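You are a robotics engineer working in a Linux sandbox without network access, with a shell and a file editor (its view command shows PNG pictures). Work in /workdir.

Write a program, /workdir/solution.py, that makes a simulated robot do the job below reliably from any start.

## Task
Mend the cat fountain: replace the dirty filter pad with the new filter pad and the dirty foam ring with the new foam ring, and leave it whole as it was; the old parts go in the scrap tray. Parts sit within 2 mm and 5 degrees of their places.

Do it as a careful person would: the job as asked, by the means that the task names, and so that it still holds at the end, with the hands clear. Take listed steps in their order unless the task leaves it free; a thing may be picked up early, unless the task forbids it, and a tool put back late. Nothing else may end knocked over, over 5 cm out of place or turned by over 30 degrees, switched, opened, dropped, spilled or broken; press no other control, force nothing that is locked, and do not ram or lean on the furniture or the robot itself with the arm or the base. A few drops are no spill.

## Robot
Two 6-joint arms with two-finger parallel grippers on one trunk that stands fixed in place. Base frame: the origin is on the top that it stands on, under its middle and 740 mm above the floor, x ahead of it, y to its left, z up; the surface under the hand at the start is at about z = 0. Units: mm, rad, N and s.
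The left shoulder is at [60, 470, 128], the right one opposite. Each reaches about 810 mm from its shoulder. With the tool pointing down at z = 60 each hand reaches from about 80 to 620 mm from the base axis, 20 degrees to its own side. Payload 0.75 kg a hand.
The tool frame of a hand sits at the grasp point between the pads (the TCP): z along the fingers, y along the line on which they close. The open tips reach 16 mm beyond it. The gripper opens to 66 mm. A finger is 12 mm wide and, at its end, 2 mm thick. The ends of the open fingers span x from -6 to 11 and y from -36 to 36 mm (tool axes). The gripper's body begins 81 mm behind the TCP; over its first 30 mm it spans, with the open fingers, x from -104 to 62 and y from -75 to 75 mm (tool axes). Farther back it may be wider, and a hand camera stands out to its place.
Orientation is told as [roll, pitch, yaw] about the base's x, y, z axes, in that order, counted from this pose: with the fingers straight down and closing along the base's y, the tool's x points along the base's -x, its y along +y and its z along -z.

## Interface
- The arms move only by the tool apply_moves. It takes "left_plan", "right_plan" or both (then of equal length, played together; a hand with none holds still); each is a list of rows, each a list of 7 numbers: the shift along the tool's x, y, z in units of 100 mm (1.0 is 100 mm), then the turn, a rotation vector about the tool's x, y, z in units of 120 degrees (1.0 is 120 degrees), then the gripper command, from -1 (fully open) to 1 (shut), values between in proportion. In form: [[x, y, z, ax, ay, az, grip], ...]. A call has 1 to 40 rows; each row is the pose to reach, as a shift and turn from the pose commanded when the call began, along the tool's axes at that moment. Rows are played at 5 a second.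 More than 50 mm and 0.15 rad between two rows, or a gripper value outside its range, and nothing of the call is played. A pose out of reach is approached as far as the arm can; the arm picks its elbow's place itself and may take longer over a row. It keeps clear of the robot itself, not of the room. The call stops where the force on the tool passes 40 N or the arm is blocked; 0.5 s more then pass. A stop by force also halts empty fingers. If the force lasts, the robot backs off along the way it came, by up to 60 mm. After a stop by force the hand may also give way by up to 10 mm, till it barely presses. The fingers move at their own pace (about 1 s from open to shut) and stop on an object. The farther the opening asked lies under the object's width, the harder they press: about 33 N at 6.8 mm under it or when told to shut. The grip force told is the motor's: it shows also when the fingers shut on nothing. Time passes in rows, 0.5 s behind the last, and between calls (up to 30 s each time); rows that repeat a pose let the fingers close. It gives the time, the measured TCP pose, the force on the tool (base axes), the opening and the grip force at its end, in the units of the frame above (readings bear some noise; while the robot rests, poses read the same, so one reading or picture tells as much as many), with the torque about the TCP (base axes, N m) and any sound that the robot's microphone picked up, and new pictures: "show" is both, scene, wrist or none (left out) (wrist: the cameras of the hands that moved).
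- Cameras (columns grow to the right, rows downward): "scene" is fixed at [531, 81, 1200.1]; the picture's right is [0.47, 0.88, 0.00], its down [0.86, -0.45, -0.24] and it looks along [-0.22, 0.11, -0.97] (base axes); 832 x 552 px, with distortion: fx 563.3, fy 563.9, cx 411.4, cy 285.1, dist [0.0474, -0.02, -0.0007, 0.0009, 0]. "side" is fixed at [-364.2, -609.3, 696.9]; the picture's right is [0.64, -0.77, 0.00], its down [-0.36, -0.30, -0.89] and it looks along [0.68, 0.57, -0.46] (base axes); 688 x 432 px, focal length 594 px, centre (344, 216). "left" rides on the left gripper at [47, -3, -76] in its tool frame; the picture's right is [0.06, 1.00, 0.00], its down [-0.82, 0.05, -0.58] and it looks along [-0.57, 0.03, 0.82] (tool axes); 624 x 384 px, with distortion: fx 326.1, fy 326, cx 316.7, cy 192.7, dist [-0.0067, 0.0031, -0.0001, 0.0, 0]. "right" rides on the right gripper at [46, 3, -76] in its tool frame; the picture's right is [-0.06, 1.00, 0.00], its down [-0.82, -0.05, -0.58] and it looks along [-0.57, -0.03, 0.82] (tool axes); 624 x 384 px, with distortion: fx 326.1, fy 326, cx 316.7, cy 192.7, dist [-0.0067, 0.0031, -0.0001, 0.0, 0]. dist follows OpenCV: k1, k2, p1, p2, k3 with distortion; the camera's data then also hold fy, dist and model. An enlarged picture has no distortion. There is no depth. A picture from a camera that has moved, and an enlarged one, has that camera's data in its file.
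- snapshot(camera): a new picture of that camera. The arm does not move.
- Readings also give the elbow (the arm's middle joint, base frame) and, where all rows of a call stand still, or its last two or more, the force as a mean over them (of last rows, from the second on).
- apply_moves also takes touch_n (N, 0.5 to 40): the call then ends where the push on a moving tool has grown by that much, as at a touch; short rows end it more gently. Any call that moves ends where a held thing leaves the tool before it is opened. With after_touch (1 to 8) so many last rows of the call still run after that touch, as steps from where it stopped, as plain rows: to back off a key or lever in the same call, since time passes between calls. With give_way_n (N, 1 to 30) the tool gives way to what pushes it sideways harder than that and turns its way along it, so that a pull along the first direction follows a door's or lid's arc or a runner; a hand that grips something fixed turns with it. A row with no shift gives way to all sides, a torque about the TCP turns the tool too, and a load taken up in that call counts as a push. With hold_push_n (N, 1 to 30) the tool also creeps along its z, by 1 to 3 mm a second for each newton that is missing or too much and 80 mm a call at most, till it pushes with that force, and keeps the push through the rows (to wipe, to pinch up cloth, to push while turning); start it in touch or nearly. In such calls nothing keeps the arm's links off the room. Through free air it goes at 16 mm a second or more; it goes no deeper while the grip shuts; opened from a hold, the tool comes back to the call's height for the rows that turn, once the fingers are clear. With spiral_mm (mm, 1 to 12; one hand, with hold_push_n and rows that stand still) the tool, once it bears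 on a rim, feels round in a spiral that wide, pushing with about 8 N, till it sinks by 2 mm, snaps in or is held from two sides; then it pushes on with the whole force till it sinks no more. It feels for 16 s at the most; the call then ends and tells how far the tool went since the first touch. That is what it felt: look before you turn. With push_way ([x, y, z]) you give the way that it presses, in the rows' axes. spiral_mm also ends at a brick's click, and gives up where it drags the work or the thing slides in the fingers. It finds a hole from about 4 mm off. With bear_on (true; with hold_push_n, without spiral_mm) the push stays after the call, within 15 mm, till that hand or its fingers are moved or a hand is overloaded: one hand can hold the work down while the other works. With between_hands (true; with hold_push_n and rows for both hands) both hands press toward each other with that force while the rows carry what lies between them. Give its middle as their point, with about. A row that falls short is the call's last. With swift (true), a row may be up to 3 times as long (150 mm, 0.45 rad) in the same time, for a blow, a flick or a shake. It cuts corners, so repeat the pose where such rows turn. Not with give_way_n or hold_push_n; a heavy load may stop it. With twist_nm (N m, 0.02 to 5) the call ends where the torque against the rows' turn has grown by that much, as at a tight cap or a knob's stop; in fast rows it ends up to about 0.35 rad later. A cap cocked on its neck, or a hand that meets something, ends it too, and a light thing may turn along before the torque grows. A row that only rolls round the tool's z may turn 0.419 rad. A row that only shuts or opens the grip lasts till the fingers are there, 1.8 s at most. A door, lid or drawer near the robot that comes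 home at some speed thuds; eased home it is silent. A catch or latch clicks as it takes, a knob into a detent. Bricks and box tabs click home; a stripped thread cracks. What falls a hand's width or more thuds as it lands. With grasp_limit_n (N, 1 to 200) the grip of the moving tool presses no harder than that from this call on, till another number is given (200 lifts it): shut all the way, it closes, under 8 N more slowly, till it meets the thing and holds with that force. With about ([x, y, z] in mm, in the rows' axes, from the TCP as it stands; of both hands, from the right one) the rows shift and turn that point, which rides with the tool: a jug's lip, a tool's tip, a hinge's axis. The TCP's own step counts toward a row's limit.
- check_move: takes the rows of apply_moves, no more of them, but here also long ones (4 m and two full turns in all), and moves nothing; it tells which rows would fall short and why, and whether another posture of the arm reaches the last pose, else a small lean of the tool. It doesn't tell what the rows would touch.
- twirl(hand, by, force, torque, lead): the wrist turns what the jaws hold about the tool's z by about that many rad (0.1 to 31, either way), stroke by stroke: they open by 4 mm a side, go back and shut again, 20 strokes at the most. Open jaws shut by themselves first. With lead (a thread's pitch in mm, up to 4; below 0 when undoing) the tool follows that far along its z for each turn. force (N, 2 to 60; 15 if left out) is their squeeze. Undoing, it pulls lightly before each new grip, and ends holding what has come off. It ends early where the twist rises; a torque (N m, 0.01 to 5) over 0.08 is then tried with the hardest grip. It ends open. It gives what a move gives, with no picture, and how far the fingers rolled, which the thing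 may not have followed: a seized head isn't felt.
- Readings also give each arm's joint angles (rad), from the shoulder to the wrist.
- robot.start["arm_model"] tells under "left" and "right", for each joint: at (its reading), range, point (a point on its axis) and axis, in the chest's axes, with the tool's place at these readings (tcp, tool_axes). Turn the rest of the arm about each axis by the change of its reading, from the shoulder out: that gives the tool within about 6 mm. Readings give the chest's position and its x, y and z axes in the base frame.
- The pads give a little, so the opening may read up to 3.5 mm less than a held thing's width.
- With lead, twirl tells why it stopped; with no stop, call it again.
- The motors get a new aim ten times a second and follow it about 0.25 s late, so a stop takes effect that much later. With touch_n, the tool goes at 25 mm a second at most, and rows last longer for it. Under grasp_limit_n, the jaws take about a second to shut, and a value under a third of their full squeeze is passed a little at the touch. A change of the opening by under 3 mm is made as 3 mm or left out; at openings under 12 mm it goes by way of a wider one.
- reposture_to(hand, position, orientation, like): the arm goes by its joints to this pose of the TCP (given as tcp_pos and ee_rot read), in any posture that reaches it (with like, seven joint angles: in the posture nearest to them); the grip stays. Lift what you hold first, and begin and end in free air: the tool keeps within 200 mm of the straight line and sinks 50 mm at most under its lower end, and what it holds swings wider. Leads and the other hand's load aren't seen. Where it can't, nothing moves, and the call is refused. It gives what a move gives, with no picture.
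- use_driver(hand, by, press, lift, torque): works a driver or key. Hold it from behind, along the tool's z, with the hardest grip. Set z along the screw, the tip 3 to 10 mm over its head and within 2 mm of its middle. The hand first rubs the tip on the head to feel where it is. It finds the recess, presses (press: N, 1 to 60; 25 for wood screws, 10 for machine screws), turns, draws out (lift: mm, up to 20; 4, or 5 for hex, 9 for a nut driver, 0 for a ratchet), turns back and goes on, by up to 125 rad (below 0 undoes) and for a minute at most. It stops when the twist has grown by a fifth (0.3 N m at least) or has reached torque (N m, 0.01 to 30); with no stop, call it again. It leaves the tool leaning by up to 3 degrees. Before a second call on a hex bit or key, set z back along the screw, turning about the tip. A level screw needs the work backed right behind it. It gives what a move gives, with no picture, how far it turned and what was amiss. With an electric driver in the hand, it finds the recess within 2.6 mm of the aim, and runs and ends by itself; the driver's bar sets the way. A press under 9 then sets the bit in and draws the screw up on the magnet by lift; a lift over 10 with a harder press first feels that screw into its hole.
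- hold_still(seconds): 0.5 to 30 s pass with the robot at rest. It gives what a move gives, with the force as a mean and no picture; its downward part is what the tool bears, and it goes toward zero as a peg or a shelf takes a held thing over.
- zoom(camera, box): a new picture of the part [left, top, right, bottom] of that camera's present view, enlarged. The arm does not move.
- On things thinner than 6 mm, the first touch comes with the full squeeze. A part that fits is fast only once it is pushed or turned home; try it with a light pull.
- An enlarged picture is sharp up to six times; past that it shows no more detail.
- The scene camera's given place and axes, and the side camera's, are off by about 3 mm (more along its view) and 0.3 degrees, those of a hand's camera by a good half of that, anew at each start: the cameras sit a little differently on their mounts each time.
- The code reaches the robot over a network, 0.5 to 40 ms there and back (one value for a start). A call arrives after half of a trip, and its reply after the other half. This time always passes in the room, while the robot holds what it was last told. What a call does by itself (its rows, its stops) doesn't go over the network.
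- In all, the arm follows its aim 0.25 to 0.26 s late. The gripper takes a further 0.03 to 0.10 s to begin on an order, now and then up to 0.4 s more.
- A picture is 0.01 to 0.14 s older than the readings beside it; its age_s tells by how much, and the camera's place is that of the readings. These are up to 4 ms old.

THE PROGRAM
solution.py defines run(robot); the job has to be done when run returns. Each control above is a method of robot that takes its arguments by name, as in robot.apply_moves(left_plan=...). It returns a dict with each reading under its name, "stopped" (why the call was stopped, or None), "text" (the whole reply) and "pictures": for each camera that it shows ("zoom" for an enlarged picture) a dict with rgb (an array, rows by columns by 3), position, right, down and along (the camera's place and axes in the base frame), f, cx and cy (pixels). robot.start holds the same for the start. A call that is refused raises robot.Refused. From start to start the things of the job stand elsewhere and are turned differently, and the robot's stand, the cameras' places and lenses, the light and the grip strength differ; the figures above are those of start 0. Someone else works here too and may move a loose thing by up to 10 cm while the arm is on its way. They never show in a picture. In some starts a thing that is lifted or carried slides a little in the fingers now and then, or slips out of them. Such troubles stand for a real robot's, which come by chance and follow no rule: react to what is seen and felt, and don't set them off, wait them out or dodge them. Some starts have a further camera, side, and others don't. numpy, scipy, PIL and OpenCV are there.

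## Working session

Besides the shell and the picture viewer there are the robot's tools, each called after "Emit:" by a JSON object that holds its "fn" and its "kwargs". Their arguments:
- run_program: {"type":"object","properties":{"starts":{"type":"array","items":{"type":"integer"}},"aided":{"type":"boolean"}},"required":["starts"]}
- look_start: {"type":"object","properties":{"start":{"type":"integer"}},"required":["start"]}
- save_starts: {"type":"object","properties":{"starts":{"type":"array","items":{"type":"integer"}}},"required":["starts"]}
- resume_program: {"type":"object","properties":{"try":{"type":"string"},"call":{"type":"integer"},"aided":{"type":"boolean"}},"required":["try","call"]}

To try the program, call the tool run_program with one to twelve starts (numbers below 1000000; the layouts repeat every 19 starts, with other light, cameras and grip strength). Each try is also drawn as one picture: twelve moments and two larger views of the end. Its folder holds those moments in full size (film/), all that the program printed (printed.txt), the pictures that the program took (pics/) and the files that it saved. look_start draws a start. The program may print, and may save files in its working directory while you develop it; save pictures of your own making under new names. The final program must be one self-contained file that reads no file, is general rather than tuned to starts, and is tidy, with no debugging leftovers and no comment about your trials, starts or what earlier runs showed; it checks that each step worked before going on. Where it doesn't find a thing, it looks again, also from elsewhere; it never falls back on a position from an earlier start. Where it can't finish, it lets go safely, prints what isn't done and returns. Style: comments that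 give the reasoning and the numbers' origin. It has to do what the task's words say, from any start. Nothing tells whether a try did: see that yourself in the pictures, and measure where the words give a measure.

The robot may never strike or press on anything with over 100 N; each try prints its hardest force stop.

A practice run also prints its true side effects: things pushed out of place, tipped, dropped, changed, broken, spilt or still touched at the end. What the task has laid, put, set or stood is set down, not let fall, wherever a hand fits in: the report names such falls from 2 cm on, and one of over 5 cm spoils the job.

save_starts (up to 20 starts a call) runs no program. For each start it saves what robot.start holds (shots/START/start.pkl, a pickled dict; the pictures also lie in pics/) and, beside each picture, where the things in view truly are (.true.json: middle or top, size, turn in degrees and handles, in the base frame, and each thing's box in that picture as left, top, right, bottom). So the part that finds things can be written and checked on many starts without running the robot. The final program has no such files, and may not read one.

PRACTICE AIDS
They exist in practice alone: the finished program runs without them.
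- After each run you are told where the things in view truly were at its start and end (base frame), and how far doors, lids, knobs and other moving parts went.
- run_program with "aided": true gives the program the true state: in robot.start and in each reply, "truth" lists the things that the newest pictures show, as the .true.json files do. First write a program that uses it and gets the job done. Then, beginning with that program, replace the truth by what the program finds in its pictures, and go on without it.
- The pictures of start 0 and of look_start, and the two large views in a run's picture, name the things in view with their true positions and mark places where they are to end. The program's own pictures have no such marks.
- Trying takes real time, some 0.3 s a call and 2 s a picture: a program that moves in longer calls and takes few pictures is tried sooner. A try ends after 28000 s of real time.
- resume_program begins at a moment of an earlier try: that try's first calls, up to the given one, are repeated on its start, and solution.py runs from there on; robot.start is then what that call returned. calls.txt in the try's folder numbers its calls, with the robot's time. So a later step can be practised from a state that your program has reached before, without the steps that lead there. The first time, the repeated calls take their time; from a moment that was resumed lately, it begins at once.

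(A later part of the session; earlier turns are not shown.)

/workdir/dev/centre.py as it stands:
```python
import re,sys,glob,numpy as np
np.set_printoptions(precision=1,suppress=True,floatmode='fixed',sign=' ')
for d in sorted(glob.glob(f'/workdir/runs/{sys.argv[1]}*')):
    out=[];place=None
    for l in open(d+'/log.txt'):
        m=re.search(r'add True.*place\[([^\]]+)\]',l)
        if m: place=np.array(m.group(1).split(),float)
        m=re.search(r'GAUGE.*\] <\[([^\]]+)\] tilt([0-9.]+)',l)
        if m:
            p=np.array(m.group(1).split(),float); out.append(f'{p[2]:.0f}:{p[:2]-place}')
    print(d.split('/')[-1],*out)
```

```bash
cd /workdir && dev/ev 025 10 130; python3 dev/centre.py 025; grep -c REJECT runs/025*/log.txt | tr '\n' ' '
```

```text
== 025_start12 calls 766 time 1000 cpu 40
423 STOPPED stopped in row 2 (left hand): the held thing left the tool
494 TRUTH pump cage [316. 278. 25.] -76.0 -> [318. 278. 25.] -76.0 tilt 0
== 025_start14 calls 800 time 1054 cpu 57
268 STOPPED stopped in row 8 (left hand): the held thing left the tool
268 !! along Setback the left arm was stopped: stopped in row 8 (left hand): the held thing left the tool
273 !! check_grip Setback the filter holder has slipped out
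449 STOPPED stopped in row 2 (left hand): the held thing left the tool
619 TRUTH filter pad [283. 533. 11.] 51.0 -> [274. 442. 11.] 47.0 tilt 0
620 !! pick Setback the new filter pad is no longer there
== 025_start15 calls 862 time 1125 cpu 57
418 STOPPED stopped in row 2 (left hand): the held thing left the tool
422 !! check_grip Setback the new foam ring has slipped out
450 STOPPED stopped in row 2 (left hand): the held thing left the tool
454 !! check_grip Setback the new foam ring has slipped out
484 STOPPED stopped in row 2 (left hand): the held thing left the tool
488 !! check_grip Setback the new foam ring has slipped out
519 STOPPED stopped in row 2 (left hand): the held thing left the tool
523 !! check_grip Setback the new foam ring has slipped out
551 STOPPED stopped in row 2 (left hand): the held thing left the tool
== 025_start16 calls 822 time 1108 cpu 52
411 STOPPED stopped in row 2 (left hand): the held thing left the tool
415 !! check_grip Setback the new foam ring has slipped out
449 STOPPED stopped in row 2 (left hand): the held thing left the tool
582 STOPPED stopped in row 7 (left hand): the held thing left the tool
582 !! along Setback the left arm was stopped: stopped in row 7 (left hand): the held thing left the tool
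587 !! check_grip Setback the filter holder has slipped out
== 025_start17 calls 808 time 1083 cpu 47
401 TRUTH pump cage [269. 287. 25.] -75.0 -> [199. 328. 25.] -75.0 tilt 0
421 STOPPED stopped in row 2 (left hand): the held thing left the tool
428 !! review Setback the pump cage has been moved
470 STOPPED stopped in row 2 (left hand): the held thing left the tool
== 025_start18 calls 1063 time 1365 cpu 110
441 STOPPED stopped in row 2 (left hand): the held thing left the tool
513 !! review Setback the fountain has been moved
569 !! review Setback the fountain has been moved
633 !! review Setback the fountain has been moved
695 !! review Setback the fountain has been moved
753 !! review Setback the fountain has been moved
809 !! review Setback the fountain has been moved
868 !! review Setback the fountain has been moved
930 !! review Setback the fountain has been moved
985 !! review Setback the fountain has been moved
025_start12 17:[-0.2 -0.1] 12:[-0.2 -0.1] 64:[-0.4 -0.4] 67:[ 0.3 -0.9] 74:[ 0.0 -0.1] 122:[-0.3  0.6]
025_start14 17:[-0.5  0.2] 11:[-0.4  0.8] 64:[ 0.3  0.5] 67:[ 0.5 -0.2] 74:[ 0.0  0.0] 122:[-0.5 -0.1]
025_start15 17:[-1.2  0.2] 12:[-0.5  0.1] 64:[-0.2 -0.2] 68:[ 0.1 -0.1] 74:[ 0.0  0.0] 122:[-0.1  0.1]
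025_start16 17:[-1.0 -0.3] 11:[-0.3 -0.1] 64:[-0.1  0.1] 67:[ 0.3  0.3] 74:[ 0.0 -0.0] 122:[-0.3 -0.2]
025_start17 16:[ 0.1 -0.9] 10:[ 0.2 -0.2] 64:[ 0.3 -0.1] 67:[ 0.1  0.4] 74:[-0.1  0.0] 122:[-0.2  0.2]
025_start18 16:[-0.4  0.7]
runs/025_start12/log.txt:0 runs/025_start14/log.txt:0 runs/025_start15/log.txt:0 runs/025_start16/log.txt:0 runs/025_start17/log.txt:0 runs/025_start18/log.txt:0 
```

```bash
cd /workdir && ls && wc -l src/*.py && cat src/55_world.py
```

```text
build.sh
dev
pics
runs
shots
solution.py
src
start0
  158 src/10_geometry.py
  313 src/30_vision.py
  131 src/35_parts.py
  347 src/40_arm.py
  107 src/50_table.py
  273 src/55_world.py
  504 src/60_job.py
 1833 total


# ---------------------------------------------------------------- what is known of the things

SEEN = 0.57     # the least share of its edges that a thing shows when it is there; look-alikes stay under it
FEW = 40        # fewer edge points than this prove nothing


def is_found(seen):
    return seen.share > SEEN and seen.count > FEW


def attitudes(tilts, step):
    """Axes that are tilted by these angles, to all sides, about step apart (degrees)."""
    sides = [np.arange(0, 1, 1 / max(1, round(360 * math.sin(tilt * DEG) / step))) for tilt in tilts]
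    return [turn(tilt * DEG * heading(2 * math.pi * side)) for tilt, ring in zip(tilts, sides) for side in ring]


def likeliest(view, model, poses, tile, keep):
    """Slides the model's image over a tile round each of these poses, and gives the best few that differ."""
    found = []
    for pose in poses:
        middle = pose.at(model.middle)
        if view.shows(view.project(middle), -0.5 * tile * view.scale(middle)):
            for spin in np.arange(3 if model.period else 1) / 3 * model.period:
                spun = pose.spun(spin)
                for score, ray in slid(view, model, spun, 0.75 * tile, 1):
                    there = view.camera.p + ray * (middle[2] - view.camera.p[2]) / min(ray[2], -0.05)
                    found.append((score, spun.moved(there - middle)))
    best = []
    for _, pose in sorted(found, key=lambda item: -item[0]):
        if len(best) < keep and all(norm(pose.at(50) - other.at(50)) > 15 for other in best):
            best.append(pose)
    return best


class World:
    def __init__(self, link, shoulders):
        self.link, self.table = link, Table(shoulders)
        self.bowl, self.tray = Thing("fountain", BOWL), Thing("scrap tray", tray_shape(), spread(2, 10, 3))
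        self.old_ring, self.new_ring = ring_part("dirty foam ring", True), ring_part("new foam ring", False)
        self.old_pad, self.new_pad = pad_part("dirty filter pad", True), pad_part("new filter pad", False)
        self.cage = Part("pump cage", CAGE, 11.7, 47, 24, (TUBE_TOP - 35, 43))
        self.holder = Part("filter holder", holder_shape(), 64, 24, 27, (TUBE_TOP, 80))
        self.dome = Part("steel dome", DOME, 74, 41, 28, (TUBE_TOP - 28, 80))
        self.flower = Part("flower spout", flower_shape(), 122, 23, 52, (TUBE_TOP,), notched=True)
        self.stack = [self.old_ring, self.cage, self.holder, self.old_pad, self.dome, self.flower]  # bottom first
        self.mended = [self.new_ring, self.cage, self.holder, self.new_pad, self.dome, self.flower]
        self.parts = self.stack + [self.new_ring, self.new_pad]

    # ------------------------------------------------------------ where things are

    def things(self, but=None):
        """All that has a known place; a part that is held or lost has none."""
        return [thing for thing in [self.bowl, self.tray] + self.parts if thing.pose and thing is not but]

    def heights(self, margin, but=None):
        return self.table.heights(self.things(but), margin)

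    def in_tray(self, point, margin=0):
        return bool(self.tray.pose) and all(np.abs(self.tray.pose.inverse().carry(point)[:2]) < TRAY_HALF - margin)

    def level(self, thing, point):
        """The height of the thing's foot when it stands properly at this point."""
        if thing in self.stack:
            return thing.seat
        return TRAY_FLOOR if thing in self.parts and self.in_tray(point) else 0.0

    def stands(self, part):
        """It stands on the table itself."""
        return bool(part.pose) and part not in self.stack and part.pose.tilt < 3 * DEG and abs(part.pose.p[2]) < 3

    def sits(self, part, pose=None):
        """It is within the 2 mm that are asked for; tube and seat then hold it upright within 4 degrees. Under the
        dome, the tube's own place is known only to 1 mm."""
        pose = pose or part.pose
        return (part in self.stack and abs(pose.p[2] - part.seat) < 1.6 and pose.tilt < 8 * DEG
                and apart(pose.at(part.pinch), self.bowl.pose.p) < (3 if self.dome in self.stack else 2))

    def is_scrapped(self, part):
        """All of it is inside the tray's rim."""
        return bool(part.pose) and all(self.in_tray(point) for point in part.pose.carry(part.shape.skin[::7]))

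    def showing(self):
        """The fountain's parts from the top down, as far as any shows: the dome and the holder cover the rest."""
        parts = []
        for part in self.stack[::-1]:
            parts.append(part)
            if part in (self.dome, self.holder):
                break
        return parts

    def top(self):
        return self.stack[-1] if self.stack else self.bowl

    def fountain(self):
        """The bowl and the parts that show in it, as one body."""
        return [(BOWL, Pose())] + [(part.shape, Pose().raised(part.seat)) for part in self.showing()]

    def around(self, point, but=(), arm=None):
        """The (shape, pose) of all that may hide a thing at this point."""
        covered = [part for part in self.stack if part not in self.showing()]
        others = [(thing.shape, thing.pose) for thing in self.things()
                  if thing not in (self.tray, *covered, *but) and apart(thing.pose.p, point) < 200]
        return others + ([(arm.held.shape, arm.pose() * arm.grip)] if arm and arm.held else [])

    def model(self, thing, arm=None):
        return Model([(thing.shape, Pose())], self.around(thing.pose.p, [thing], arm))

    def stand(self, thing, xy, yaw):
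        """Enters the thing as upright at xy. The fountain takes its parts along."""
        pose = standing(xy, self.level(thing, np.r_[xy[:2], 0]), yaw)
        if thing.pose:
            pose = thing.turned_like(pose, thing.pose)
        for part in self.stack if thing is self.bowl else ():
            part.pose = part.pose.moved(pose.p - thing.pose.p) if part.pose else pose.raised(part.seat)
        thing.pose = pose

    def lose(self, part, last_pose):
        if part in self.stack:
            self.stack.remove(part)
        part.pose, part.lost_at = None, last_pose
        part.touched()

    # ------------------------------------------------------------ measuring from a hand

    def enter(self, arm, view, thing, seen, height):
        """Hands a sighting to the arm's calibration. If it does not fit, the thing has been moved; if it does not
        fit as a moved thing either, it does not stand upright at that height."""
        for _ in range(2):
            if arm.calibration.add(view.joints, seen, thing, height):
                for known in self.things():
                    if arm.has_measured(known):
                        self.stand(known, arm.calibration.places[known.label], known.pose.yaw)
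                arm.placed(view)
                return True
            thing.touched()
        return False

    def sight(self, arm, thing, reach=12, view=None):
        """Looks from the hand for the thing, within reach mm of its known place. Tells whether it is there."""
        view = view or arm.look()
        doubt, depths = spread(4, 2, 1.2), (0,)
        if len(arm.calibration.records) == 0:       # the hand may be 25 mm and 6 degrees from where it is read
            doubt, depths, reach = spread(15, 10, 6), (-15, 0, 15), 45
        elif len(arm.calibration.records) < 3 or thing.pose.tilt > DEG:
            doubt, depths, reach = spread(6, 5, 3), (-6, 0, 6), max(reach, 20)
        if thing is self.bowl or thing in self.stack:
            model = Model(self.fountain(), self.around(self.bowl.pose.p, [self.bowl] + self.stack, arm))
            seen = search(view, model, self.bowl.pose, doubt, reach, depths, spins=3)
            measured = is_found(seen) and self.sight_bowl(arm, view, model, seen.pose)
            if thing is self.bowl or len(self.model(thing, arm).visible_edges(view, thing.pose)[0]) < 2 * FEW:
                return measured             # from some places the hand sees the bowl, but not down into it
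            return self.sight_inside(arm, view, thing)
        seen = search(view, self.model(thing, arm), thing.pose, doubt, reach, depths, spins=3)
        if not is_found(seen) or not thing.looks_right(view, seen.pose):
            return False
        if seen.pose.tilt < 15 * DEG and self.enter(arm, view, thing, seen, self.level(thing, seen.pose.p)):
            self.stand(thing, thing.pose.p, seen.pose.yaw)
        else:
            thing.pose = seen.pose
            thing.touched()
        return True

    def sight_bowl(self, arm, view, fountain, foot):
        """The parts may each sit 1 mm off the tube's axis, so the largest body that shows is fitted by itself."""
        body, height = (DOME, self.dome.seat) if self.dome in self.stack else (BOWL, 0)
        covers = [(shape, foot * place) for shape, place in fountain.bodies if shape is not body]
        seen = fit(view, Model([(body, Pose())], covers + fountain.others), foot * Pose().raised(height),
                   spread(2, 2, 1.5), blur=2.5)
        return is_found(seen) and self.enter(arm, view, self.bowl, seen, height)

    def sight_inside(self, arm, view, part):
        """Measures the fountain's topmost part by itself."""
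        doubt = spread(1.5, 0.3, 0.3) if self.sits(part) else spread(3, 3, 3)
        seen = search(view, self.model(part, arm), part.pose, doubt, 4, spins=3)
        if is_found(seen):
            self.place_inside(part, seen.pose)
        return is_found(seen)

    def place_inside(self, part, pose):
        if self.sits(part, pose):
            self.stand(part, pose.at(part.pinch), pose.yaw)
        else:
            part.pose = pose

    def gauge(self, arm, part, views):
        """How high does the part really sit? One picture tells that only to 3 mm, several from different sides to
        under 1."""
        model, doubt = self.model(part), spread(3, 4, 4)
        sightings = [fit(arm.placed(view), model, part.pose, doubt, 2.5) for view in views]
        self.place_inside(part, fused([seen for seen in sightings if is_found(seen)], part.pose, doubt))

    # ------------------------------------------------------------ finding things

    def scene(self):
        view = View(self.link.call("snapshot", camera="scene")["pictures"]["scene"])
        self.table.take_in(view)
        return view

    def close_up(self, view, point, radius):
        """The scene enlarged round this point: three halves as wide as high, and sharp up to six times."""
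        if view.joints is not None:
            return view
        half = max((radius + 25) * view.scale(point), view.height / 10) * np.array([1.5, 1.0])
        middle = np.clip(view.project(point), half, [view.width, view.height] - half)
        box = np.r_[middle - half, middle + half]
        return View(self.link.call("zoom", camera="scene", box=box.tolist())["pictures"]["zoom"])

    def missing(self, scene):
        """The things in whose place the table shows, farther in than the camera's error of 11 mm explains."""
        bare = is_table(*np.moveaxis(cv2.blur(scene.rgb, (3, 3)).astype(float), -1, 0))
        depth = cv2.distanceTransform(bare.astype(np.uint8), cv2.DIST_L2, 5)
        for thing in self.things():
            pixels = scene.project(thing.pose.carry(thing.shape.skin))
            pixels = pixels[scene.shows(pixels)]
            if thing not in self.stack and len(pixels) > 20:
                if (scene.sample(depth, pixels) > 11 * scene.scale(thing.pose.p)).mean() > 0.04:
                    yield thing

    def is_taken(self, point, thing):
        """Another thing is known to be there, and the picture shows that one."""
        return any(apart(other.pose.p, point) < other.shape.radius for other in self.things(but=thing)
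                   if other is not self.tray and other not in self.stack)

    def discover(self, view, thing):
        """Searches the whole picture for the thing, standing upright, and enters its place. Tells if it is there."""
        model = Model(self.fountain() if thing is self.bowl else [(thing.shape, Pose())])
        if thing is self.tray:
            guesses = [guess for guess in [self.table.tray_in(view)] if guess]
        else:
            tile, points = self.table.tiles(view)
            poses = [Pose(point) for point in points]
            guesses = [guess for guess in likeliest(view, model, poses, tile, 8) if not self.is_taken(guess.p, thing)]
        for guess in guesses[:4]:
            close = self.close_up(view, guess.at(model.middle), thing.shape.radius)
            seen = search(close, model, guess, spread(8, 3, 0.5), 20, spins=4, tries=5)
            if is_found(seen) and thing.looks_right(close, seen.pose):
                thing.touched()
                self.stand(thing, seen.pose.p, seen.pose.yaw)
                self.table.lies_under(thing)
                return True
        return False

    def resting_poses(self, part, points, tilts):
        """The part at these tilts over these points: on the table, on what stands there, and on the tube."""
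        heights, middle = self.heights(0), part.shape.height / 2 * UP
        for axes in attitudes(tilts, 12 if part.shape.radius > 50 else 20):
            skin = (part.shape.skin[::5] - middle) @ axes.T
            for point in points:
                table, top = -skin[:, 2].min(), -self.table.clearance(skin + point, heights)
                for z in (table, top) if top > table + 10 else (table,):
                    yield Pose(point + z * UP - axes @ middle, axes)
            if axes[2, 2] > math.cos(25 * DEG):
                for z in np.arange(part.seat, TUBE_TOP, 10):
                    yield Pose(self.bowl.pose.at(z) + middle - axes @ middle, axes)

    def trace(self, view, part, tilts, radius):
        """Searches for a fallen part within radius of where it was lost, and enters its pose."""
        tile, points = self.table.tiles(view)
        poses = self.resting_poses(part, [point for point in points if apart(point, part.lost_at.p) < radius], tilts)
        bodies, sightings = [(part.shape, Pose())], []
        for guess in likeliest(view, Model(bodies), poses, tile, 12):
            close = self.close_up(view, guess.p, part.shape.radius + 15)
            seen = search(close, Model(bodies, self.around(guess.p)), guess, spread(8, 8, 8, 20), 15, (-8, 0, 8), 2)
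            if seen.share > 0.65 and is_found(seen) and part.looks_right(close, seen.pose):
                sightings.append(seen)
        if not sightings:
            return False
        part.pose = part.turned_like(max(sightings, key=lambda seen: seen.merit).pose, part.lost_at)
        if apart(part.pose.at(part.pinch), self.bowl.pose.p) < 12 and part.pose.p[2] < TUBE_TOP:
            self.stack.append(part)
        return True
```

```bash
cd /workdir && cat src/60_job.py
```

```text
# ---------------------------------------------------------------- the job

GAZE = np.array([-0.42, 0.0, 0.907])    # in tool axes: a line of sight of the hand's camera that misses the fingers
TWISTS = np.arange(-90, 91, 10) * DEG   # of the hand against the arm's own plane
SPARE = 22.0                            # the fingers open by this much more than a part's width
LOOSE = 60.0                            # higher than any loose part, wherever someone may have put it
REACH = 600.0                           # from the shoulder, with the fingers down and room to go up


class Job:
    def __init__(self, robot):
        self.link = Link(robot)
        self.arms = self.left, self.right = Arm(self.link, "left"), Arm(self.link, "right")
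        self.world = World(self.link, [arm.shoulder for arm in self.arms])
        self.table = self.world.table

    # ------------------------------------------------------------ moving through free air

    def routes(self, arm, goal):
        """Ways round the shoulder to the goal, 20 mm over all that stands there and no higher than that takes."""
        start, skin = arm.pose(), arm.skin(arm.reading("width"))
        for margin, pull in itertools.product((15, 5), (0, 60, 120, -60)):
            heights = np.maximum(self.world.heights(margin), LOOSE - 20)
            way = arm.arc(start, goal, pull)
            length = sum(way_length(way(t), way(t + 0.125)) for t in np.arange(8) / 8)
            poses = [way(t) for t in np.linspace(0, 1, int(length / 10) + 2)]
            z = np.array([pose.p[2] + max(0, 20 - self.table.clearance(pose.carry(skin), heights)) for pose in poses])
            steps = np.arange(len(z))
            z = (z - 6 * np.abs(steps - steps[:, None])).max(1)                                 # gentle ramps
            z = np.minimum(np.maximum.accumulate(z), np.maximum.accumulate(z[::-1])[::-1])      # and one hump
            poses = [pose.raised(height - pose.p[2]) for pose, height in zip(poses, z)]
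            if all(arm.reaches(pose) for pose in poses[3:]):
                yield poses + [goal]

    def travel(self, arm, goals, depth=0.0):
        """Goes to the first of these goals that it can get to and then go down from by depth. Gives its number."""
        arm.take_command(arm.aim)
        for number, goal in enumerate(goals):
            # The commands lead the hand by up to 12 mm, so that much more has to be allowed.
            lowest = goal.raised(-depth - 12).moved(-5 * heading(arm.bearing(goal.p)))
            for route in self.routes(arm, goal) if arm.reaches(goal) and arm.reaches(goal.raised(-depth)) else ():
                if arm.can_follow(route[-2:0:-max(4, len(route) // 20)][::-1] + [goal, lowest]):
                    arm.along(route, stride=25)
                    if way_length(arm.pose(), goal) > 20:
                        arm.take_command(arm.joints())
                        raise Setback(f"the {arm.side} arm did not get there")
                    return number
        raise NoWay(f"the {arm.side} arm has no way there")

    def high_pose(self, arm, bearing):
        return Pose(arm.shoulder * [1, 1, 0] + 250 * heading(bearing) + 320 * UP, hand_axes(bearing))

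    def rest(self, arm):
        """High up and out to its own side, where it hides little from the scene camera."""
        goal = self.high_pose(arm, 45 * DEG if arm is self.left else 0.0)
        if way_length(arm.pose(), goal) > 60:
            self.travel(arm, [goal])

    def viewpoints(self, arm, point, distance, twist=0.0, lean=0.0):
        """Free poses with this point before the hand's camera, beginning with those nearest to the wished one."""
        heights, skin = self.world.heights(10), arm.skin(FULL_OPENING)
        changes = itertools.product((0, 30, 60, 100), (0, 15, -15, 30, -30, 45), (0, 40, -40))
        for farther, more_lean, more_twist in sorted(changes, key=lambda change: np.abs(change) @ [1, 2, 1]):
            axes = hand_axes(arm.bearing(point) + twist + more_twist * DEG, lean + more_lean * DEG)
            pose = Pose(point - axes @ (arm.mount.p + (distance + farther) * GAZE), axes)
            if self.table.clearance(pose.carry(skin), heights) > 25:
                yield pose

    # ------------------------------------------------------------ finding things

    def survey(self, arm):
        """Pictures from the hand, high over its side of the table."""
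        for bearing in (1 if arm is self.left else -1) * np.array([70, 25, -20, -55]) * DEG:
            with contextlib.suppress(NoWay):
                self.travel(arm, [self.high_pose(arm, bearing)])
            view = arm.look()
            self.table.take_in(view)
            yield view
        self.rest(arm)

    def views(self):
        """All the table: from the scene camera with the arms out of its way, and then from the hands."""
        for arm in self.arms:
            self.rest(arm)
        yield self.world.scene()
        for arm in self.arms:
            yield from self.survey(arm)

    def find(self, thing):
        return any(self.world.discover(view, thing) for view in self.views())

    def locate(self, arm, thing, twist=0.0, lean=0.0):
        """Goes to see the thing from the hand, and gives that picture. Someone may have moved it."""
        world = self.world
        whole = world.bowl if thing in world.stack else thing
        for attempt, more in enumerate((0, 0, 30, -30)):
            shown = world.top() if whole is world.bowl else thing
            point = shown.pose.at(shown.shape.height / 2)
            if whole is world.bowl:
                point[2] = np.clip(point[2], 70, 110)
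            self.travel(arm, self.viewpoints(arm, point, 130 + 1.1 * whole.shape.radius, twist + more * DEG, lean))
            view = arm.look()
            if world.sight(arm, thing, 20, view):
                return view
            if attempt == 0 and not world.discover(view, whole):
                self.find(whole)
        if thing in world.parts:
            world.lose(thing, thing.pose)
        raise Setback(f"the {thing.name} is not to be seen")

    def review(self):
        """Before the hand goes down on a place that it cannot see: is everything still where it was?"""
        scene = self.world.scene()
        for thing in list(self.world.missing(scene)):
            old = thing.pose
            if self.world.discover(scene, thing):
                if apart(thing.pose.p, old.p) < 8:
                    continue
            elif not self.find(thing) and thing in self.world.parts:
                self.world.lose(thing, old)
            raise Setback(f"the {thing.name} has been moved")

    def trace(self, part):
        """Finds a fallen part. Most land upright close by; only the small ones roll or turn over."""
        world = self.world
        stages = [(0,), (12, 24, 36)] + ([(55, 72, 90), (110, 135, 160, 180)] if part.shape.radius < 50 else [])
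        arm = self.right if part.lost_at.p[1] < -50 and len(self.right.calibration.records) > 2 else self.left
        self.rest(self.other(arm))
        for twist in (0, 60 * DEG, -60 * DEG):
            self.travel(arm, self.viewpoints(arm, np.r_[part.lost_at.p[:2], 40], 280, twist))
            view = arm.look()
            if any(world.trace(view, part, tilts, 130) for tilts in stages):
                self.locate(arm, part)
                return
        if not any(world.trace(view, part, tilts, 2000) for view in self.views() for tilts in ((0,), (55, 90))):
            raise DeadEnd(f"the {part.name} fell and is nowhere to be seen")

    def calibrate(self, arm, thing, views):
        for twist, lean in views:
            self.locate(arm, thing, twist * DEG, lean * DEG)

    def prepare(self):
        world, left = self.world, self.left
        for arm in self.arms:
            arm.find_fingers()
            self.rest(arm)
        scene = world.scene()
        for thing in (world.bowl, world.tray, world.new_pad, world.new_ring):
            if not (thing.pose or world.discover(scene, thing) or self.find(thing)):
                raise DeadEnd(f"the {thing.name} is nowhere to be seen")
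        self.calibrate(left, world.bowl, [(0, 0), (45, 15), (-45, 15), (0, -10)])
        for part in (world.new_ring, world.new_pad):
            self.calibrate(left, part, [(-40, 15), (40, 0)])
        list(self.survey(left))

    # ------------------------------------------------------------ gripping

    def other(self, arm):
        return self.right if arm is self.left else self.left

    def lower(self, arm, goal, up=UP):
        """Straight down to the goal, in steps that are short at first and at the end, where something may be met.
        Gives the height at which the hand was held up, or 0."""
        top = height = max((arm.pose().p - goal.p) @ up, 1)
        pushes = []
        while height > 0:
            height = max(height - np.clip(min((top - height) / 2, height - 2), 4, 15), 0)
            arm.line(goal.moved(height * up), stride=6, trust=0.3 if height > 3 else 0)
            lag, push = (arm.pose().p - goal.p) @ up - height, arm.reading("force") @ up
            # Friction alone leaves the hand up to 3 mm high; a thing in the way adds 1.3 to 3 N for each mm.
            if lag > 6 or (lag > 3.5 and push > np.median(pushes or [5]) + 5):
                return height + lag
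            pushes.append(push)
        return 0.0

    def grips(self, arm, part, onward):
        """The (yaw, lean) at which the hand may take the part, the best first: at the part's own lean, with room
        and with little twist. onward gives the cost of going on with a grip."""
        threaded = part in self.world.stack
        maps, skin = [self.world.heights(margin, but=part) for margin in (5, 20)], arm.skin(part.width + SPARE)
        leans = {part.lean} | (set() if threaded else set(np.arange(-60, 61, 15) * DEG))
        bearing, costs = arm.bearing(part.pose.p), {}
        for twist, lean in itertools.product(TWISTS, leans):
            if part.notched and part.pose.tilt < 30 * DEG:
                twist += wrap(part.pose.yaw - bearing - twist, part.shape.period)
            grasp = part.grasp(bearing + twist, lean)
            points, slant = grasp.carry(skin), math.pi - grasp.tilt
            if points[:, 2].min() > 1 and slant < 62 * DEG and arm.reaches(grasp):
                rooms = [self.table.clearance(points[skin[:, 2] < -20], heights) for heights in maps if not threaded]
                crowding = sum(weight * np.clip(1 - room / 15, 0, 1) for weight, room in zip((30, 2), rooms))
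                awkward = 12 * (lean != part.lean) + 6 * (lean ** 2 + slant ** 2) + 20 * grasp.R[2, 1] ** 2
                costs[bearing + twist, lean] = twist ** 2 + crowding + awkward + onward(grasp.inverse() * part.pose)
        return sorted(costs, key=costs.get)[:60]

    def pick(self, arm, part, onward=lambda grip: 0):
        world = self.world
        self.locate(arm, part)
        threaded = part in world.stack
        if threaded and part.home_yaw is None:
            part.home_yaw = part.pose.yaw
        arm.set_fingers(part.width + SPARE)
        # The fingertips, 8 mm below the pinch, come in 20 mm over the top of the part or the tube.
        top = max(part.pose.carry(part.shape.skin)[:, 2].max(), TUBE_TOP if threaded else 0)
        hover = max(top + 28 - part.pose.at(part.pinch)[2], 35)
        grips = self.grips(arm, part, onward)
        grip = grips[self.travel(arm, [part.grasp(*grip).raised(hover) for grip in grips], hover)]
        # The fingers have 11 mm to spare a side: they come along the part's axis if that stands askew.
        up = part.pose.R[:, 2] if part.pose.tilt < 40 * DEG else UP
        for height in (hover, 35) if hover > 60 else (hover,):
            if height < hover and self.lower(arm, part.grasp(*grip).moved(height * up), up):
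                raise Setback(f"something is in the way to the {part.name}")
            if not world.sight(arm, part):
                raise Setback(f"the {part.name} is no longer there")
            arm.settle(part.grasp(*grip).moved(height * up))
        if self.lower(arm, part.grasp(*grip), up) > 4:
            raise Setback(f"the fingers did not get down beside the {part.name}")
        if not part.empty < arm.set_fingers(part.shut) < part.width + 4:
            arm.set_fingers(part.width + SPARE)
            part.touched()
            raise Setback(f"the fingers did not close on the {part.name}")
        self.lift(arm, part, grip[0])

    def lift(self, arm, part, yaw):
        """Takes the gripped part off the table or off the tube."""
        world = self.world
        if part.shape is RING:
            part.pose = part.pose.spun(yaw - part.pose.yaw)         # so that it is squeezed along its y axis
        grip = arm.pose().inverse() * part.pose
        arm.grip = grip.moved([0, -grip.at(part.pinch)[1], 0])      # closing brings it to the middle
        lifted = part.pose.raised(25)
        if part in world.stack:
            lifted = standing(world.bowl.pose.p, TUBE_TOP + 15, part.pose.yaw)
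            world.stack.remove(part)
            world.bowl.touched()
        arm.held, part.pose = part, None
        part.touched()
        arm.line(lifted * arm.grip.inverse(), stride=8, trust=0)
        self.check_grip(arm)

    def check_grip(self, arm):
        """Measures how the part lies in the fingers. It may have slid, swung about the line between them, or gone."""
        part, view, tool = arm.held, arm.look(), arm.pose()
        shape, width = part.shape, arm.reading("width")
        if shape is RING:
            shape = Squeezed(RING, min(1, (width + 1.2) / part.width))      # the pads give by 1.2 mm
        model, best = Model([(shape, Pose())]), Sighting(None)
        for swing in np.array([0, 8, -8, 18, -18, 30, -30, 45, -45] if width > part.empty else []) * DEG:
            guess = tool * Pose(PINCH, turn_y(swing)) * arm.grip.moved(-PINCH)
            seen = search(view, model, guess, spread(2, 2, 2.9, 5), 8, depths=(0, 4), tries=2)
            best = max(best, seen, key=lambda one: one.merit)
            if best.share > 0.75:
                break
        if is_found(best):
            arm.grip = tool.inverse() * best.pose
        elif arm.set_fingers(0) < part.empty:       # only fingers that have shut on nothing may be opened in the air
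            arm.set_fingers(part.width + SPARE)
            arm.held = None
            self.world.lose(part, tool * arm.grip)
            raise Setback(f"the {part.name} has slipped out")

    def let_go(self, arm, place, rise):
        part = arm.held
        arm.set_fingers(part.width + SPARE)
        arm.held, part.pose = None, place
        arm.line(arm.pose().raised(rise), stride=10)

    def fetch(self, arm, part, onward=lambda grip: 0):
        """Gets the part into this hand. What only the other one reaches, that one puts down between them."""
        other = self.other(arm)
        if arm.held is part:
            return
        if other.held is not part and part not in self.world.stack:
            if apart(part.pose.p, arm.shoulder) > max(REACH, apart(part.pose.p, other.shoulder)):
                self.take_over(other, part)
                self.pick(other, part)
        if other.held is part:
            self.put_down(other, self.free_points(part, np.maximum(*(self.table.distances(either.shoulder)
                                                                     for either in self.arms))))
        self.take_over(arm, part)
        self.pick(arm, part, onward)

    def take_over(self, arm, part):
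        """One arm works at a time. The right one is calibrated when it is first needed."""
        self.rest(self.other(arm))
        if len(arm.calibration.records) < 4:
            self.calibrate(arm, part, [(0, 0), (-45, 15), (30, 15)])
            self.locate(arm, self.world.tray)

    # ------------------------------------------------------------ putting down

    def places(self, arm, points, margin):
        """The held part standing at these points, turned so that the hand has room and twists least."""
        heights, skin = self.world.heights(margin), arm.skin(arm.held.width + SPARE)
        body, hand_yaw = skin[skin[:, 2] < -20], Pose(R=arm.grip.R.T @ TOOL_DOWN).yaw
        for point in points:
            turned = (standing(point, point[2], arm.bearing(point) + twist - hand_yaw)
                      for twist in sorted(TWISTS, key=abs))
            free = (place for place in turned if arm.reaches((place * arm.grip.inverse()).raised(LOOSE))
                    and self.table.clearance((place * arm.grip.inverse()).carry(body), heights) > 12)
            yield from itertools.islice(free, 1)

    def put_down(self, arm, points, margin=20):
        """Stands the held part at the first of these points that the hand can serve, and sees where it stands."""
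        part, places = arm.held, list(itertools.islice(self.places(arm, points, margin), 30))
        place = places[self.travel(arm, [place.raised(LOOSE) * arm.grip.inverse() for place in places], LOOSE)]
        self.review()
        self.check_grip(arm)
        if self.lower(arm, place.raised(-2) * arm.grip.inverse()) > 10:
            self.table.block(place.p)
            raise Setback(f"something is in the way of the {part.name}")
        self.let_go(arm, place, 45)
        if not self.world.sight(arm, part):
            self.locate(arm, part)

    def free_points(self, part, costs):
        """Points on the table with room for the part, the cheapest first by this map of costs."""
        gap = self.table.room(self.world.things()) - part.shape.radius
        costs = np.where(gap > 10, costs + 3 * np.maximum(0, 45 - gap), np.inf).ravel()
        return [self.table.points.reshape(-1, 3)[cell] for cell in np.argsort(costs)[:1500:5] if costs[cell] < np.inf]

    def park(self, part):
        """Near the fountain and at an easy reach, but not where the arms pass things to each other."""
        arm, table = self.left, self.table
        if not self.world.stands(part):
            self.fetch(arm, part)
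            costs = (0.2 * table.distances(self.world.bowl.pose.p)
                     + 2 * np.maximum(0, np.abs(table.distances(arm.shoulder) - 360) - 100)
                     + 3 * np.maximum(0, 90 + part.shape.radius - table.points[..., 1]))
            self.put_down(arm, self.free_points(part, costs))
        if not self.world.stands(part):
            raise Setback(f"the {part.name} does not stand")

    def tray_points(self, part):
        """The pad goes to the tray's right end, which leaves the left one, within the left arm's reach, to the ring."""
        world, tray = self.world, self.world.tray.pose
        if part is world.old_pad:
            spots = itertools.product((-40, -20, 0, 20, 40), (0,))
        else:
            spots = itertools.product((70, 82, -70, -82), (0, 20, -20, 40, -40))
        points = [tray.carry([math.copysign(1, tray.R[1, 0]) * along, across, TRAY_FLOOR]) for along, across in spots]
        return [point for point in points if all(apart(point, other.pose.p) > part.shape.radius + other.shape.radius + 6
                                                 for other in world.parts if other.pose)]

    def scrap(self, part):
        left, right, world = self.left, self.right, self.world
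        if part in world.stack:
            self.fetch(left, part)
        if left.held is part is world.old_ring:
            with contextlib.suppress(NoWay):
                self.put_down(left, self.tray_points(part), 5)
        if not world.is_scrapped(part):
            self.fetch(right, part)
            self.put_down(right, self.tray_points(part), 5)
        if not world.is_scrapped(part):
            raise Setback(f"the {part.name} is not inside the tray")

    # ------------------------------------------------------------ putting together

    def seat_for(self, part, grip):
        """The part's pose in the fountain, and the hand's twist there. A part goes back turned as it was; a new pad
        as the old one was, as far as its spokes tell; a new ring has no marks, so the hand chooses."""
        world = self.world
        centre = world.bowl.pose.p
        twist_at_zero = Pose(R=grip.R.T @ TOOL_DOWN).yaw - self.left.bearing(centre)
        if part is world.new_ring:
            twist = 0.0
        elif part is world.new_pad:
            twist = wrap(world.old_pad.home_yaw + twist_at_zero, part.shape.period)
        else:
            twist = wrap(part.home_yaw + twist_at_zero)
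        return standing(centre, part.seat, twist - twist_at_zero), twist

    def install(self, part):
        arm, world = self.left, self.world
        if part in world.stack:
            self.inspect(part)
        if not world.sits(part):
            if arm.held and not (arm.has_measured(world.bowl) and part.goes_in(arm.grip)):
                self.park(part)             # to see the fountain with an empty hand, or to take a better grip
            if not arm.has_measured(world.bowl) and part not in world.stack:
                self.rest(self.right)
                self.locate(arm, world.bowl)
            self.fetch(arm, part, lambda grip: self.seat_for(part, grip)[1] ** 2)
            self.thread(part)
            self.inspect(part)
        if not world.sits(part):
            raise Setback(f"the {part.name} does not sit in its place")

    def inspect(self, part):
        views = [self.locate(self.left, part, twist * DEG) for twist in (55, -55)]
        self.world.gauge(self.left, part, views)

    def thread(self, part):
        """Lowers the held part over the tube, down to its seat."""
        arm, world = self.left, self.world
        hover = TUBE_TOP + 12 - part.seat
        if part.goes_in(arm.grip):
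            world.bowl.touched()            # whatever goes wrong from here on, the fountain is measured anew
            self.travel(arm, [self.seat_for(part, arm.grip)[0].raised(hover) * arm.grip.inverse()], hover)
            self.review()
            self.check_grip(arm)
        if not part.goes_in(arm.grip):
            raise Setback(f"the {part.name} lies badly in the fingers")
        seat = self.seat_for(part, arm.grip)[0]
        tool = seat * arm.grip.inverse()
        # The hand drifts by a millimetre or two as it goes down: it is set right before each close fit, and at the end.
        for gate in part.gates:
            if self.lower(arm, tool.raised(gate + 5 - part.seat)):
                raise Setback(f"the {part.name} jams on the tube")
            arm.settle(tool.raised(gate + 5 - part.seat), arm.grip.p)
        self.lower(arm, tool.raised(-2))
        self.check_grip(arm)
        foot = arm.pose().carry(arm.grip.p)
        if foot[2] > part.seat + 4:
            raise Setback(f"the {part.name} jams above its seat")
        if apart(foot, seat.p) < 4:
            arm.settle(arm.pose().moved((seat.p - foot) * [1, 1, 0]), arm.grip.p)
        world.stack.append(part)
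        self.let_go(arm, seat, max(TUBE_TOP + 28 - part.seat - part.pinch, 45))

    # ------------------------------------------------------------ when something goes wrong

    def rise(self, arm):
        """Straight up, until the hand and what it holds are over all that is near."""
        skin, heights, pose = arm.skin(arm.reading("width")), self.world.heights(5), arm.pose()
        height = min(20 - self.table.clearance(pose.carry(skin), np.maximum(heights, LOOSE - 20)), 160)
        if height > 3:
            arm.line(pose.raised(height), stride=8, trust=0)

    def recover(self):
        """Gets the hands into free air and finds what has fallen."""
        for arm in self.arms:
            if arm.held:
                self.check_grip(arm)        # fingers that have lost their part may have shut on the tube
            self.rise(arm)
            if arm.held:
                self.check_grip(arm)        # a part that was jammed may have stayed behind
        for part in self.world.parts:
            if part.lost_at is not None and part.pose is None:
                self.trace(part)
            part.lost_at = None

    def insist(self, step, *arguments):
        """Each step begins by seeing how things stand, so after a setback it is simply begun again."""
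        reason = None
        for _ in range(10):
            try:
                if reason:
                    self.recover()
                return step(*arguments)
            except Setback as setback:
                reason = setback
        raise DeadEnd(reason)

    # ------------------------------------------------------------ the whole

    def check_tray(self, part):
        """With the arms at rest, the scene camera has to show the part inside the tray."""
        for arm in self.arms:
            self.rest(arm)
        self.review()
        close = self.world.close_up(self.world.scene(), part.pose.p, part.shape.radius) if part.pose else None
        if close and not is_found(search(close, self.world.model(part), part.pose, spread(8, 3, 3), 15, spins=3)):
            self.take_over(self.right, part)
            self.locate(self.right, part)
        self.scrap(part)

    def withdraw(self, arm):
        if arm.held:
            self.put_down(arm, self.free_points(arm.held, self.table.distances(arm.pose().p)))
        self.rest(arm)

    def mend(self):
        world = self.world
        self.table.take_in(View(self.link.robot.start["pictures"]["scene"]))
        self.insist(self.prepare)
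        for part in world.stack[::-1]:
            self.insist(self.scrap if part.dirty else self.park, part)
        for part in world.mended:
            self.insist(self.install, part)
        for part in (world.old_pad, world.old_ring):
            self.insist(self.check_tray, part)

    def undone(self):
        world = self.world
        return ([f"the {part.name} is not in the scrap tray" for part in (world.old_pad, world.old_ring)
                 if not world.is_scrapped(part)]
                + [f"the {part.name} is not in the fountain" for part in world.mended
                   if not (part.pose and world.sits(part))])


def run(robot):
    job = Job(robot)
    try:
        job.mend()
    except DeadEnd as reason:
        print(f"Cannot finish: {reason}.")
    for arm in job.arms:
        with contextlib.suppress(DeadEnd):
            job.insist(job.withdraw, arm)
    undone = job.undone()
    print("Not done: " + "; ".join(undone) + "." if undone else "The fountain is mended.")
```

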